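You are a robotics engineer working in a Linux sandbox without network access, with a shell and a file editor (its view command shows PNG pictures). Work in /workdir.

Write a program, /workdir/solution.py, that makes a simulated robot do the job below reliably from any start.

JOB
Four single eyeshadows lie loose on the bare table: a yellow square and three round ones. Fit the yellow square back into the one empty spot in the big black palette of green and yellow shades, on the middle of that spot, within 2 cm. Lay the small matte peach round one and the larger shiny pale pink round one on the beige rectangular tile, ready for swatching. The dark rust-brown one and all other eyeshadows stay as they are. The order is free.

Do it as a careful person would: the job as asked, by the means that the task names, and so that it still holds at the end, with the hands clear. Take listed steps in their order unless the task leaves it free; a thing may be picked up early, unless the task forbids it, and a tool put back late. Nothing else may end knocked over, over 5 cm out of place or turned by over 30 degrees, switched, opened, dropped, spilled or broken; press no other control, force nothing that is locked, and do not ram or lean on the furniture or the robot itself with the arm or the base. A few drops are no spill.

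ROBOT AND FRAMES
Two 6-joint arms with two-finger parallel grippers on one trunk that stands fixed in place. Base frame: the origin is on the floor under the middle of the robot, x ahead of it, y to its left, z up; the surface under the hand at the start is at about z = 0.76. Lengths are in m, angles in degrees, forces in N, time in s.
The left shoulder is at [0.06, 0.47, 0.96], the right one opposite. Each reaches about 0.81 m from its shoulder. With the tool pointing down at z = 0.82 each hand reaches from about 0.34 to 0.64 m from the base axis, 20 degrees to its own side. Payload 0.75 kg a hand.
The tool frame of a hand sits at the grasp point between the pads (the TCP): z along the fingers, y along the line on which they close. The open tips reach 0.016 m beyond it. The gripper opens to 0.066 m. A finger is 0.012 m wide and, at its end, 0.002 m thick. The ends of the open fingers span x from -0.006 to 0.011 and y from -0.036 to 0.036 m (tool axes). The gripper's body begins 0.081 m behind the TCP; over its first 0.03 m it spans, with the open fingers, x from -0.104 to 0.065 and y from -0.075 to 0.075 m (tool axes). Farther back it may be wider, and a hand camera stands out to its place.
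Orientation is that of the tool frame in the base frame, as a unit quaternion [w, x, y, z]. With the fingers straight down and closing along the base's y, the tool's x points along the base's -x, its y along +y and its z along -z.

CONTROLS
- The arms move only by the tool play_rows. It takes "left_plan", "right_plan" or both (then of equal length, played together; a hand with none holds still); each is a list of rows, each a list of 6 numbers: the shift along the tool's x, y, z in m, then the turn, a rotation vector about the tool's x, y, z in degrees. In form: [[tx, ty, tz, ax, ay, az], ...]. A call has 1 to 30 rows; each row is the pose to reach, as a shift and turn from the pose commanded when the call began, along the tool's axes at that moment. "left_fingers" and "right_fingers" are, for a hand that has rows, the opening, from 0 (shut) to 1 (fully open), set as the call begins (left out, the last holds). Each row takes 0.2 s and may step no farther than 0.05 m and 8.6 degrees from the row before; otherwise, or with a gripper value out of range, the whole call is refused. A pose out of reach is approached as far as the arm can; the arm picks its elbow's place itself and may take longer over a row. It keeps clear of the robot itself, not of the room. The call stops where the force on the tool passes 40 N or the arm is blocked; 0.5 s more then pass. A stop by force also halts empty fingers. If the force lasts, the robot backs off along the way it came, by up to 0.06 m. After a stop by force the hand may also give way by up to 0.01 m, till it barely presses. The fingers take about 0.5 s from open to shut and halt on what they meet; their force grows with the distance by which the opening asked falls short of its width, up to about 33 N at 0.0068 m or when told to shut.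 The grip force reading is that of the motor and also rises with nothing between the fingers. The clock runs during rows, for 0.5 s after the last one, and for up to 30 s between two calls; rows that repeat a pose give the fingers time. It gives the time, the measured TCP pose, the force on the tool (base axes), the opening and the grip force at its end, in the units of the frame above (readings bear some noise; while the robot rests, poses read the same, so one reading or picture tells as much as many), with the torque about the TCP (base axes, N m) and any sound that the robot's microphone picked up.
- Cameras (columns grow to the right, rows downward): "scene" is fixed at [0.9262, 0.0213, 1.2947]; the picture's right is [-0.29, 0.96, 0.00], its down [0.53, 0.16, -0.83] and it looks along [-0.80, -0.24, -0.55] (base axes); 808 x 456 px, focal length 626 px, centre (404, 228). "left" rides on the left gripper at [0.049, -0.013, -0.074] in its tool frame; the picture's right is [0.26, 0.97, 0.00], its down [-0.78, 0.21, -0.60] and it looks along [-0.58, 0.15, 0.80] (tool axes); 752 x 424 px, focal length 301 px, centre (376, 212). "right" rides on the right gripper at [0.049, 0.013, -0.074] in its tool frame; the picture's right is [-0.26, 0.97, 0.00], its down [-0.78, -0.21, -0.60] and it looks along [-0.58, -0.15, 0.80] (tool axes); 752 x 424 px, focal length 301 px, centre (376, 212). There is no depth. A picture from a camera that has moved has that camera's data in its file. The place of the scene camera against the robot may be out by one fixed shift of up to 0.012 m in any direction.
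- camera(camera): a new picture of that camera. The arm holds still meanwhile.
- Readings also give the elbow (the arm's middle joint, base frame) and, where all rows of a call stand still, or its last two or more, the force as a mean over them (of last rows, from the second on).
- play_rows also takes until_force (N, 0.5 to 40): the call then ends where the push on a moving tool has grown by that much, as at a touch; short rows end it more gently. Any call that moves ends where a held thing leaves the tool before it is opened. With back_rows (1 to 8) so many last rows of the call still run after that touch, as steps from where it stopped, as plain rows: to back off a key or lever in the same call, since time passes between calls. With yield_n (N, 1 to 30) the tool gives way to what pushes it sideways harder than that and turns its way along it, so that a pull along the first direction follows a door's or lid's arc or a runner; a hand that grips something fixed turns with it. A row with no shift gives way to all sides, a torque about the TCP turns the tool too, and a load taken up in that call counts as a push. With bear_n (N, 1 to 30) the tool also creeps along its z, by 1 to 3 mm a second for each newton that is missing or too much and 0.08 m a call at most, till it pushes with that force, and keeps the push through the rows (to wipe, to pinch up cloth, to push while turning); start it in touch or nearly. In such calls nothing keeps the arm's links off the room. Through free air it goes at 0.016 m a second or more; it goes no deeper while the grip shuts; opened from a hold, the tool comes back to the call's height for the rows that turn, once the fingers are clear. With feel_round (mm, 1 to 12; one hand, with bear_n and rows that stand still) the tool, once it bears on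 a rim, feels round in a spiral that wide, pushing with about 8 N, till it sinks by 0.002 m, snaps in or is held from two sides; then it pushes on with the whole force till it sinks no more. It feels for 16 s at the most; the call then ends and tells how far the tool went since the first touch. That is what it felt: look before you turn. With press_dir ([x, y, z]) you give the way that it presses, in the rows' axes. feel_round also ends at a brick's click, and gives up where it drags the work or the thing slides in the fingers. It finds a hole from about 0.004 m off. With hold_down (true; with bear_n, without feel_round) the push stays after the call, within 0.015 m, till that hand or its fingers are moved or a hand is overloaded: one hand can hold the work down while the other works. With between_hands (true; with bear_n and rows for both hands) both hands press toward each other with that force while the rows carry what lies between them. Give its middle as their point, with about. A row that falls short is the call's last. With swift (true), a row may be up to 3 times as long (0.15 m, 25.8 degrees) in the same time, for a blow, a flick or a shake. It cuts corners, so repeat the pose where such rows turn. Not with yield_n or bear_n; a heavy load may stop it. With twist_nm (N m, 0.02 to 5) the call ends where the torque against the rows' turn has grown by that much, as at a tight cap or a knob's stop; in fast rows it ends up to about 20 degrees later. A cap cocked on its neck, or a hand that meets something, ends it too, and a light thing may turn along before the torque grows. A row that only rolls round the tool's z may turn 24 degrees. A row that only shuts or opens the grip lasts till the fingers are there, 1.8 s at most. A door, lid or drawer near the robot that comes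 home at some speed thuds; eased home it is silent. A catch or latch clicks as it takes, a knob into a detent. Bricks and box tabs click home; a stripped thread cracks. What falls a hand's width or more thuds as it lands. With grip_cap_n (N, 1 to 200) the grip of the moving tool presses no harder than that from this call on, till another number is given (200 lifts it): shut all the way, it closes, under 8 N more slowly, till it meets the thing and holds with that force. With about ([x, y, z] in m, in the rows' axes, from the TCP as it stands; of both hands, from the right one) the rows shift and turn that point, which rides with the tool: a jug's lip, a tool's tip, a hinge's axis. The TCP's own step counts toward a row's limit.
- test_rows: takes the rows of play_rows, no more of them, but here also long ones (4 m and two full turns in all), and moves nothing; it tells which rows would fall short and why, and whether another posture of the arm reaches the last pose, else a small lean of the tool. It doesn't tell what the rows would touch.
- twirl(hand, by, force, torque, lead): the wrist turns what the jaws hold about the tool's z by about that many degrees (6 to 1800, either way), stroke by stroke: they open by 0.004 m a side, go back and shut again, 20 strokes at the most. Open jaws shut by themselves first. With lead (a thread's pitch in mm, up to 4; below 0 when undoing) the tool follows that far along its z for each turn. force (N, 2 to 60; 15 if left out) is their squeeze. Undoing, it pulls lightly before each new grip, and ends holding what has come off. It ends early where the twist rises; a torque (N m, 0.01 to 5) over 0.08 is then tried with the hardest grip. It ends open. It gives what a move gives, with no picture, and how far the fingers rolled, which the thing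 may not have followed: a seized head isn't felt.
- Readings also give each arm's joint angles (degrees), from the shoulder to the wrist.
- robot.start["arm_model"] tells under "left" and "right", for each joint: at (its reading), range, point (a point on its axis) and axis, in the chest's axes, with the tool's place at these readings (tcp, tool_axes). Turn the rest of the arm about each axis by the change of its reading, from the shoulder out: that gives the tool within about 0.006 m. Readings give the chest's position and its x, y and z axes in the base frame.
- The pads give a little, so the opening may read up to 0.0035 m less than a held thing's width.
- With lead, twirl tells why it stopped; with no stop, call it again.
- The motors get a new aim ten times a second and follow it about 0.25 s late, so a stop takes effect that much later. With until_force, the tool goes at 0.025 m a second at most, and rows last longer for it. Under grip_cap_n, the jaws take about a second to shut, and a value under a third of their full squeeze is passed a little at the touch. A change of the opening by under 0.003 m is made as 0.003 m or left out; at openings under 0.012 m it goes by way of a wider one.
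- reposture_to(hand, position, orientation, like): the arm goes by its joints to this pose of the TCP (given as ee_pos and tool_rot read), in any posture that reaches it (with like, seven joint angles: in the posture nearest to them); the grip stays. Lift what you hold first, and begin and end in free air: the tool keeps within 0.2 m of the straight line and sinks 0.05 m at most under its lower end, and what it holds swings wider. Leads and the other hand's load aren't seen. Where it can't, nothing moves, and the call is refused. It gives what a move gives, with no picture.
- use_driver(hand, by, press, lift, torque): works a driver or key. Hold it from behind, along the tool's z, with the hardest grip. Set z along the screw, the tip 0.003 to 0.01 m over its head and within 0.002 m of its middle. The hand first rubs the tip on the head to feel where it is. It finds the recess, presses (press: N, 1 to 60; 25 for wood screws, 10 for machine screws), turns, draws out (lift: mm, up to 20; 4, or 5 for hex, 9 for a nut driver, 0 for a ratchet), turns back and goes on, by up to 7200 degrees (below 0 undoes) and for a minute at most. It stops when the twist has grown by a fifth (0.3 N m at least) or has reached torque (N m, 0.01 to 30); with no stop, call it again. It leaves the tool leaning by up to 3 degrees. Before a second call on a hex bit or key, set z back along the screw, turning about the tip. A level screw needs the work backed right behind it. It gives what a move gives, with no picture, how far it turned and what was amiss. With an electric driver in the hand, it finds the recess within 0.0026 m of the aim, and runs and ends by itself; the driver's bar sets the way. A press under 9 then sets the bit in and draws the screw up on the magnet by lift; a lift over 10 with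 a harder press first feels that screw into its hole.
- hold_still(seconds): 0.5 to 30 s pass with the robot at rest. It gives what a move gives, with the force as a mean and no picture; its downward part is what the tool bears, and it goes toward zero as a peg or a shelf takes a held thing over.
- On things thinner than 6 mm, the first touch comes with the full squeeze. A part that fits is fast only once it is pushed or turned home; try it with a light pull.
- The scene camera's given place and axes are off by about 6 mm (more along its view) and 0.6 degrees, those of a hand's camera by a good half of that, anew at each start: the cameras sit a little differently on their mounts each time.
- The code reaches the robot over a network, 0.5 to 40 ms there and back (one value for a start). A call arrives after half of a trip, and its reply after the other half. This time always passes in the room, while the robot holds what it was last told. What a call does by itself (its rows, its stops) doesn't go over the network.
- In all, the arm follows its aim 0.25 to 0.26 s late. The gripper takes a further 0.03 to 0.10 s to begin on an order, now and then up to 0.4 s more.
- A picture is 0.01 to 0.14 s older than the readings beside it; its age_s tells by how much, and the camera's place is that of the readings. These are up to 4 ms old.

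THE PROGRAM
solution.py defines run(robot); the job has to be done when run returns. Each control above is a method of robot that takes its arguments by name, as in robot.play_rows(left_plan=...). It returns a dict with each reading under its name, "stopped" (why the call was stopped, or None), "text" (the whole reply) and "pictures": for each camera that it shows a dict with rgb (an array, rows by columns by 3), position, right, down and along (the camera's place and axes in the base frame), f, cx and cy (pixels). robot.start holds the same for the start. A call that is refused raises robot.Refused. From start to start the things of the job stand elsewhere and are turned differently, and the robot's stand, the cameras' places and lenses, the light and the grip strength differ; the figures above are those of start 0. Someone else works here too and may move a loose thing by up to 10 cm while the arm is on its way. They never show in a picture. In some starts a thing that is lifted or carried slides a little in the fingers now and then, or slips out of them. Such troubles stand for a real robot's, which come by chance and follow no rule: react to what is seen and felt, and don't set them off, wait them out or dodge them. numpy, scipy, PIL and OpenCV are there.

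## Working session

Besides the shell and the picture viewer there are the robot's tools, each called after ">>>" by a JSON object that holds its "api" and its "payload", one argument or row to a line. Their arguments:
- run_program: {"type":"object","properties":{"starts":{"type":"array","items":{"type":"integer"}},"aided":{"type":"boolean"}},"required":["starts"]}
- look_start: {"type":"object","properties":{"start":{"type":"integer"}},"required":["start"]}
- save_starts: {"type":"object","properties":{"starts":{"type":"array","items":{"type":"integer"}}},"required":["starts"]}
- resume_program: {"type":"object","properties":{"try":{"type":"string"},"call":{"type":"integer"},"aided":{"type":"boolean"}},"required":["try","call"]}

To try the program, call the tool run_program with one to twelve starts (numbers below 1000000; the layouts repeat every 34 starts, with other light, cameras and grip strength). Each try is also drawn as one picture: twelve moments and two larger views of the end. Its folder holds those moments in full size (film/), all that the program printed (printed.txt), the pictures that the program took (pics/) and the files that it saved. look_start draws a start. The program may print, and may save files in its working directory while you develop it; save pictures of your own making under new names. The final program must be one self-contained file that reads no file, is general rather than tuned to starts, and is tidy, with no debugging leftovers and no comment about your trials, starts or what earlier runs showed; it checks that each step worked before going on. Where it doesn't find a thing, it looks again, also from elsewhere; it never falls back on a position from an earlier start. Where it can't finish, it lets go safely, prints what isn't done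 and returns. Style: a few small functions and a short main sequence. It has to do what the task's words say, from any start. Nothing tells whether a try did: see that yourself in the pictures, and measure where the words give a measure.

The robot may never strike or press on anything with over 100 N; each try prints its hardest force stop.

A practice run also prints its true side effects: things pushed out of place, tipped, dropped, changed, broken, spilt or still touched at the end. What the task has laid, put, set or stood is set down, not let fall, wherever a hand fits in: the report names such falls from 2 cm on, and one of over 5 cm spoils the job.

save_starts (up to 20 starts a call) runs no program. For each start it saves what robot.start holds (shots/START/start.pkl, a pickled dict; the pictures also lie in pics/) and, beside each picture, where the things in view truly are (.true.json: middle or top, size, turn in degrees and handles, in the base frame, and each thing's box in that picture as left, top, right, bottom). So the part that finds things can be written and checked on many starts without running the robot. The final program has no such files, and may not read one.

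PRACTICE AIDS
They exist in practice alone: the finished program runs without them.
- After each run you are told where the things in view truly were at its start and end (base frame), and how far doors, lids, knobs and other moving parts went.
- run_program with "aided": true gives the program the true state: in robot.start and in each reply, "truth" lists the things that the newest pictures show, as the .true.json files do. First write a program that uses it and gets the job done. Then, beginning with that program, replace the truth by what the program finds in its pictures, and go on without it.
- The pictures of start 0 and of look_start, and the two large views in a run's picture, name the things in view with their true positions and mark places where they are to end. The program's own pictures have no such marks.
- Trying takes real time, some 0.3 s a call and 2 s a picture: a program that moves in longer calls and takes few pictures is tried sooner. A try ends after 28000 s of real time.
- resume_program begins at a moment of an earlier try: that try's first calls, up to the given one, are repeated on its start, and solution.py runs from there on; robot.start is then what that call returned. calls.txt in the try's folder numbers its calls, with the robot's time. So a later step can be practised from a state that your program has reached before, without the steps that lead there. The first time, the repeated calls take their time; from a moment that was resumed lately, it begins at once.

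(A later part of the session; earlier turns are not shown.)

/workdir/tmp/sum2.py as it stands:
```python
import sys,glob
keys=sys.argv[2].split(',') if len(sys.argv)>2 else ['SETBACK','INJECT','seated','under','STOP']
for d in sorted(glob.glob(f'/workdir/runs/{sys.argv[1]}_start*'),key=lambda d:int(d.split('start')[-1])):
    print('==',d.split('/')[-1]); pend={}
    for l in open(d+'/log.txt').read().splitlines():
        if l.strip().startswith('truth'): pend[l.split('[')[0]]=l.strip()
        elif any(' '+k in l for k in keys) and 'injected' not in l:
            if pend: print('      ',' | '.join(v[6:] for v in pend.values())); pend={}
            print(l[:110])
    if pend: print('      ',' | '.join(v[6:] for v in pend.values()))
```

>>> {"api": "run_program", "payload": {
  "starts": [8,19,9],
  "aided": true
}}

```text
start 8: the program ran to its end; ended at 145 s after 105 calls; force stops 0; side effects: none; picture: runs/013_start8/film.png
truly, at the start (base frame, m): square light lemon matte eyeshadow middle [0.335, -0.287, 0.762], turned -129.0 degrees; gap among the yellow eyeshadows top [0.531, -0.3, 0.764], turned -90.0 degrees; round peach matte eyeshadow middle [0.439, -0.039, 0.762], turned -144.0 degrees; swatch tile middle [0.389, -0.217, 0.763], turned 101.0 degrees; round salmon metallic eyeshadow middle [0.315, -0.157, 0.762], turned -160.0 degrees; round dusty rust matte eyeshadow middle [0.31, -0.21, 0.762], turned -90.0 degrees; round scarlet matte eyeshadow middle [0.521, -0.023, 0.779], turned -90.0 degrees; square brick satin eyeshadow middle [0.521, -0.05, 0.776], turned -91.0 degrees; round apricot matte eyeshadow middle [0.527, 0.005, 0.782], turned -90.0 degrees; round apricot satin eyeshadow middle [0.523, 0.034, 0.785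], turned -90.0 degrees; square dusty raspberry satin eyeshadow middle [0.524, 0.07, 0.788], turned -90.0 degrees; square rosewood shimmer eyeshadow middle [0.549, -0.025, 0.779], turned -91.0 degrees; round brick satin eyeshadow middle [0.547, -0.052, 0.776], turned -90.0 degrees; square apricot matte eyeshadow middle [0.557, 0.001, 0.782], turned -91.0 degrees; round deep watermelon pink matte eyeshadow middle [0.557, 0.036, 0.785], turned -90.0 degrees; round burgundy metallic eyeshadow middle [0.551, 0.07, 0.788], turned -90.0 degrees
truly, at the end (base frame, m): square light lemon matte eyeshadow middle [0.531, -0.293, 0.766], turned 178.0 degrees; gap among the yellow eyeshadows top [0.531, -0.3, 0.764], turned -90.0 degrees; round peach matte eyeshadow middle [0.439, -0.039, 0.762], turned -144.0 degrees; swatch tile middle [0.389, -0.217, 0.763], turned 101.0 degrees; round salmon metallic eyeshadow middle [0.315, -0.157, 0.762], turned -160.0 degrees; release button of the pan lifter middle [0.515, -0.65, 0.88], slid to -0.0 (shut 0.0, open 0.01); magnetic pan lifter middle [0.515, -0.65, 0.822], turned -90.0 degrees; lifter stand middle [0.515, -0.65, 0.782], turned -90.0 degrees; face cloth middle [0.327, -0.827, 0.763], its own corners [[0.224, -0.72, 0.763], [0.219, -0.924, 0.763], [0.424, -0.93, 0.763], [0.43, -0.727, 0.764]], 100% lying open; nine-pan palette middle [0.535, -0.555, 0.765], turned -180.0 degrees; shader brush middle [0.525, -0.802, 0.784], turned 0.0 degrees; kitchen scale middle [0.59, 0.535, 0.769], turned -90.0 degrees; round olive shimmer eyeshadow middle [0.501, -0.404, 0.766], turned -89.0 degrees; brush rest middle [0.525, -0.815, 0.773], turned -90.0 degrees; nine-pan palette spine middle [0.595, -0.555, 0.761], turned to -0.0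 degrees (shut 0.0, open 90.0); blending brush middle [0.525, -0.827, 0.784], turned 0.0 degrees
truly, parts that move: release button of the pan lifter slides from 0 (shut) to 10 (open) mm: -0 at the start, -0 to -0 on the way, -0 at the end; nine-pan palette spine turns from 0 (shut) to 90 (open) degrees: -0 at the start, -0 to -0 on the way, -0 at the end
Setback: injected
Setback: injected
Done.

start 19: the program ran to its end; ended at 139 s after 111 calls; force stops 0; side effects: none; picture: runs/013_start19/film.png
truly, at the start (base frame, m): square light lemon matte eyeshadow middle [0.404, -0.248, 0.762], turned 163.0 degrees; gap among the yellow eyeshadows top [0.531, -0.3, 0.764], turned -90.0 degrees; round peach matte eyeshadow middle [0.3, 0.038, 0.762], turned 146.0 degrees; swatch tile middle [0.311, -0.093, 0.763], turned 61.0 degrees; round salmon metallic eyeshadow middle [0.405, -0.383, 0.762], turned -175.0 degrees; round dusty rust matte eyeshadow middle [0.31, -0.21, 0.762], turned -90.0 degrees; round scarlet matte eyeshadow middle [0.521, -0.024, 0.779], turned -90.0 degrees; square brick satin eyeshadow middle [0.521, -0.05, 0.776], turned -91.0 degrees; round apricot matte eyeshadow middle [0.527, 0.005, 0.782], turned -90.0 degrees; round apricot satin eyeshadow middle [0.523, 0.034, 0.785], turned -90.0 degrees; square dusty raspberry satin eyeshadow middle [0.524, 0.07, 0.788], turned -90.0 degrees; square rosewood shimmer eyeshadow middle [0.549, -0.025, 0.779], turned -91.0 degrees; round brick satin eyeshadow middle [0.547, -0.052, 0.776], turned -90.0 degrees; square apricot matte eyeshadow middle [0.557, 0.001, 0.782], turned -91.0 degrees; round deep watermelon pink matte eyeshadow middle [0.557, 0.035, 0.785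], turned -90.0 degrees; round burgundy metallic eyeshadow middle [0.551, 0.07, 0.788], turned -90.0 degrees
truly, at the end (base frame, m): square light lemon matte eyeshadow middle [0.531, -0.297, 0.766], turned 104.0 degrees; gap among the yellow eyeshadows top [0.531, -0.3, 0.764], turned -90.0 degrees; round peach matte eyeshadow middle [0.3, 0.038, 0.762], turned 146.0 degrees; swatch tile middle [0.311, -0.093, 0.763], turned 61.0 degrees; round salmon metallic eyeshadow middle [0.405, -0.383, 0.762], turned -175.0 degrees; release button of the pan lifter middle [0.515, -0.65, 0.88], slid to -0.0 (shut 0.0, open 0.01); recipe board middle [0.32, 0.53, 0.761], turned -90.0 degrees; rubber stamp middle [0.415, 0.48, 0.799], turned -90.0 degrees; magnetic pan lifter middle [0.515, -0.65, 0.822], turned -90.0 degrees; lifter stand middle [0.515, -0.65, 0.782], turned -90.0 degrees; kitchen scale tare button middle [0.504, 0.48, 0.779], slid to -0.0 (shut 0.0, open 0.002); nine-pan palette middle [0.535, -0.555, 0.765], turned 180.0 degrees; face cloth middle [0.327, -0.827, 0.763], its own corners [[0.224, -0.72, 0.763], [0.219, -0.924, 0.763], [0.424, -0.93, 0.763], [0.429, -0.727, 0.764]], 100% lying open; kitchen scale middle [0.59, 0.535, 0.769], turned -90.0 degrees; shader brush middle [0.525, -0.802, 0.784], turned 0.0 degrees; round olive shimmer eyeshadow middle [0.504, -0.403, 0.766], turned -90.0 degrees
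truly, parts that move: nine-pan palette spine turns from 0 (shut) to 90 (open) degrees: -0 at the start, -0 to -0 on the way, -0 at the end; kitchen scale tare button slides from 0 (shut) to 2 (open) mm: -0 at the start, -0 to -0 on the way, -0 at the end; release button of the pan lifter slides from 0 (shut) to 10 (open) mm: -0 at the start, -0 to -0 on the way, -0 at the end
Setback: injected
Setback: the pan was not gripped
Setback: injected
Done.

start 9: the program ran to its end; ended at 108 s after 89 calls; force stops 0; side effects: none; picture: runs/013_start9/film.png
truly, at the start (base frame, m): square light lemon matte eyeshadow middle [0.346, -0.298, 0.762], turned -173.0 degrees; gap among the yellow eyeshadows top [0.531, -0.3, 0.764], turned -90.0 degrees; round peach matte eyeshadow middle [0.459, -0.084, 0.762], turned -63.0 degrees; swatch tile middle [0.305, -0.141, 0.763], turned 65.0 degrees; round salmon metallic eyeshadow middle [0.374, -0.356, 0.762], turned -134.0 degrees; round dusty rust matte eyeshadow middle [0.31, -0.21, 0.762], turned -90.0 degrees; release button of the pan lifter middle [0.515, -0.65, 0.88], slid to -0.0 (shut 0.0, open 0.01); round scarlet matte eyeshadow middle [0.521, -0.023, 0.779], turned -90.0 degrees; square brick satin eyeshadow middle [0.521, -0.05, 0.776], turned -91.0 degrees; round apricot matte eyeshadow middle [0.527, 0.005, 0.782], turned -90.0 degrees; round apricot satin eyeshadow middle [0.523, 0.034, 0.785], turned -90.0 degrees; square dusty raspberry satin eyeshadow middle [0.524, 0.07, 0.788], turned -90.0 degrees; square rosewood shimmer eyeshadow middle [0.549, -0.025, 0.779], turned -91.0 degrees; round brick satin eyeshadow middle [0.547, -0.052, 0.776], turned -90.0 degrees; magnetic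 pan lifter middle [0.515, -0.65, 0.822], turned -90.0 degrees; square apricot matte eyeshadow middle [0.557, 0.001, 0.782], turned -91.0 degrees
truly, at the end (base frame, m): square light lemon matte eyeshadow middle [0.529, -0.292, 0.766], turned -178.0 degrees; gap among the yellow eyeshadows top [0.531, -0.3, 0.764], turned -90.0 degrees; round peach matte eyeshadow middle [0.459, -0.084, 0.762], turned -63.0 degrees; swatch tile middle [0.305, -0.141, 0.763], turned 65.0 degrees; round salmon metallic eyeshadow middle [0.374, -0.356, 0.762], turned -134.0 degrees; release button of the pan lifter middle [0.515, -0.65, 0.88], slid to -0.0 (shut 0.0, open 0.01); recipe board middle [0.32, 0.53, 0.761], turned -90.0 degrees; rubber stamp middle [0.415, 0.48, 0.799], turned -90.0 degrees; magnetic pan lifter middle [0.515, -0.65, 0.822], turned -90.0 degrees; lifter stand middle [0.515, -0.65, 0.782], turned -90.0 degrees; face cloth middle [0.327, -0.827, 0.763], its own corners [[0.224, -0.72, 0.763], [0.219, -0.924, 0.763], [0.424, -0.93, 0.763], [0.43, -0.727, 0.764]], 100% lying open; kitchen scale tare button middle [0.504, 0.48, 0.779], slid to -0.0 (shut 0.0, open 0.002); nine-pan palette middle [0.535, -0.555, 0.765], turned -180.0 degrees; shader brush middle [0.525, -0.802, 0.784], turned 0.0 degrees; kitchen scale middle [0.59, 0.535, 0.769], turned -90.0 degrees; brush rest middle [0.525, -0.815, 0.773], turned -90.0 degrees
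truly, parts that move: release button of the pan lifter slides from 0 (shut) to 10 (open) mm: -0 at the start, -0 to -0 on the way, -0 at the end; kitchen scale tare button slides from 0 (shut) to 2 (open) mm: -0 at the start, -0 to -0 on the way, -0 at the end
Setback: injected
Setback: injected
Done.
```

```bash
cd /workdir; python tmp/sum2.py 013
```

```text
== 013_start8
        lemon matte [0.335, -0.287, 0.762] -129.0 |  peach matte [0.439, -0.039, 0.762] -144.0 | swatch tile [0.389, -0.217, 0.763] 101.0 | mon metallic [0.315, -0.157, 0.762] -160.0
 15   21.9 under 0.8357 0.5454 0.7603 0.7600 0.7635
        lemon matte [0.509, -0.3, 0.769] -172.0
 19   31.3 INJECT square [-0.0211 -0.0042]
 24   40.0 seated [-20.7662  -5.2385] 8.2315 1.0522 0.0269
 34   48.3 under -0.1658 -0.2158 0.7674 0.7656 0.7693
        lemon matte [0.465, -0.292, 0.767] 173.0
 38   55.2 INJECT square [-0.066  0.   ]
        lemon matte [0.385, -0.347, 0.762] 172.0
 55   75.8 under -0.5081 -1.1659 0.7604 0.7600 0.7635
        lemon matte [0.386, -0.347, 0.79] 171.0
 57   80.8 INJECT low [ 0.0029 -0.001 ]
        lemon matte [0.532, -0.296, 0.768] 180.0
 82  100.2 seated [ 2.249  -0.6049] 0.2555 0.4389 0.1027
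 86  109.0 seated [ 2.1531 -0.5745] 0.2483 0.6817 0.0992
        lemon matte [0.531, -0.293, 0.766] 178.0
100  132.2 seated [0.4239 1.8387] 87.9289 -1.3196 0.0059
104  140.9 seated [0.3934 1.8343] 88.0671 -1.3269 0.0112
== 013_start9
        lemon matte [0.346, -0.298, 0.762] -173.0 |  peach matte [0.459, -0.084, 0.762] -63.0 | swatch tile [0.305, -0.141, 0.763] 65.0 | mon metallic [0.374, -0.356, 0.762] -134.0
 15   20.4 under 0.0270 0.4835 0.7602 0.7600 0.7635
        lemon matte [0.502, -0.3, 0.771] -163.0
 19   28.1 INJECT square [-0.0281 -0.0048]
 24   37.1 seated [-27.9291  -4.0137] 15.6159 3.7556 0.1342
 34   45.5 under 2.1218 0.3265 0.7706 0.7676 0.7712
        lemon matte [0.466, -0.294, 0.768] -168.0
 38   51.8 INJECT square [-0.066  0.   ]
 53   70.2 under 2.9116 -0.0682 0.7576 0.7600 0.7635
 57   73.2 under 1.4344 0.5426 0.7595 0.7600 0.7635
        lemon matte [0.466, -0.297, 0.797] -168.0
 59   77.0 INJECT low [-0.0015  0.0032]
        lemon matte [0.529, -0.292, 0.766] -178.0
 84   95.4 seated [-1.1579  2.8791] 1.2652 -1.1055 0.0132
 88  104.3 seated [-1.0907  2.8815] 1.2465 -1.2326 0.0120
== 013_start19
        lemon matte [0.404, -0.248, 0.762] 163.0 |  peach matte [0.3, 0.038, 0.762] 146.0 | swatch tile [0.311, -0.093, 0.763] 61.0 | mon metallic [0.405, -0.383, 0.762] -175.0
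 15   22.5 under 1.9465 -1.0164 0.7601 0.7600 0.7635
        lemon matte [0.503, -0.295, 0.771] 80.0
 19   34.0 INJECT square [-0.0309  0.0014]
 24   42.8 seated [-27.2189  -1.1549] 79.6376 2.3844 0.0973
 32   49.5 under 0.5324 0.1382 0.7702 0.7673 0.7709
        lemon matte [0.503, -0.292, 0.769] 84.0
 34   53.8 SETBACK the pan was not gripped
 39   62.7 seated [-26.5984   1.9873] 84.1891 -0.3773 0.1144
        lemon matte [0.504, -0.293, 0.769] 83.0
 52   73.8 under -5.6995 8.0074 0.7660 0.7631 0.7686
        lemon matte [0.503, -0.293, 0.769] 83.0
 60   80.1 under -2.4551 -3.2599 0.7660 0.7631 0.7684
        lemon matte [0.463, -0.297, 0.762] 96.0
 64   86.7 INJECT square [-0.066  0.   ]
 79  104.1 under 0.6185 0.9219 0.7601 0.7600 0.7635
        lemon matte [0.463, -0.292, 0.786] 96.0
 81  107.9 INJECT low [-0.0015 -0.0037]
        lemon matte [0.531, -0.297, 0.766] 104.0
106  126.0 seated [ 1.8079 -1.0866] -1.3307 -1.1359 0.0265
110  134.8 seated [ 1.8489 -1.1048] -1.2380 -1.1841 0.0155
```

```bash
cd /workdir; cat src/main.py src/debug.py > solution.py
```

```text
(no output)
```

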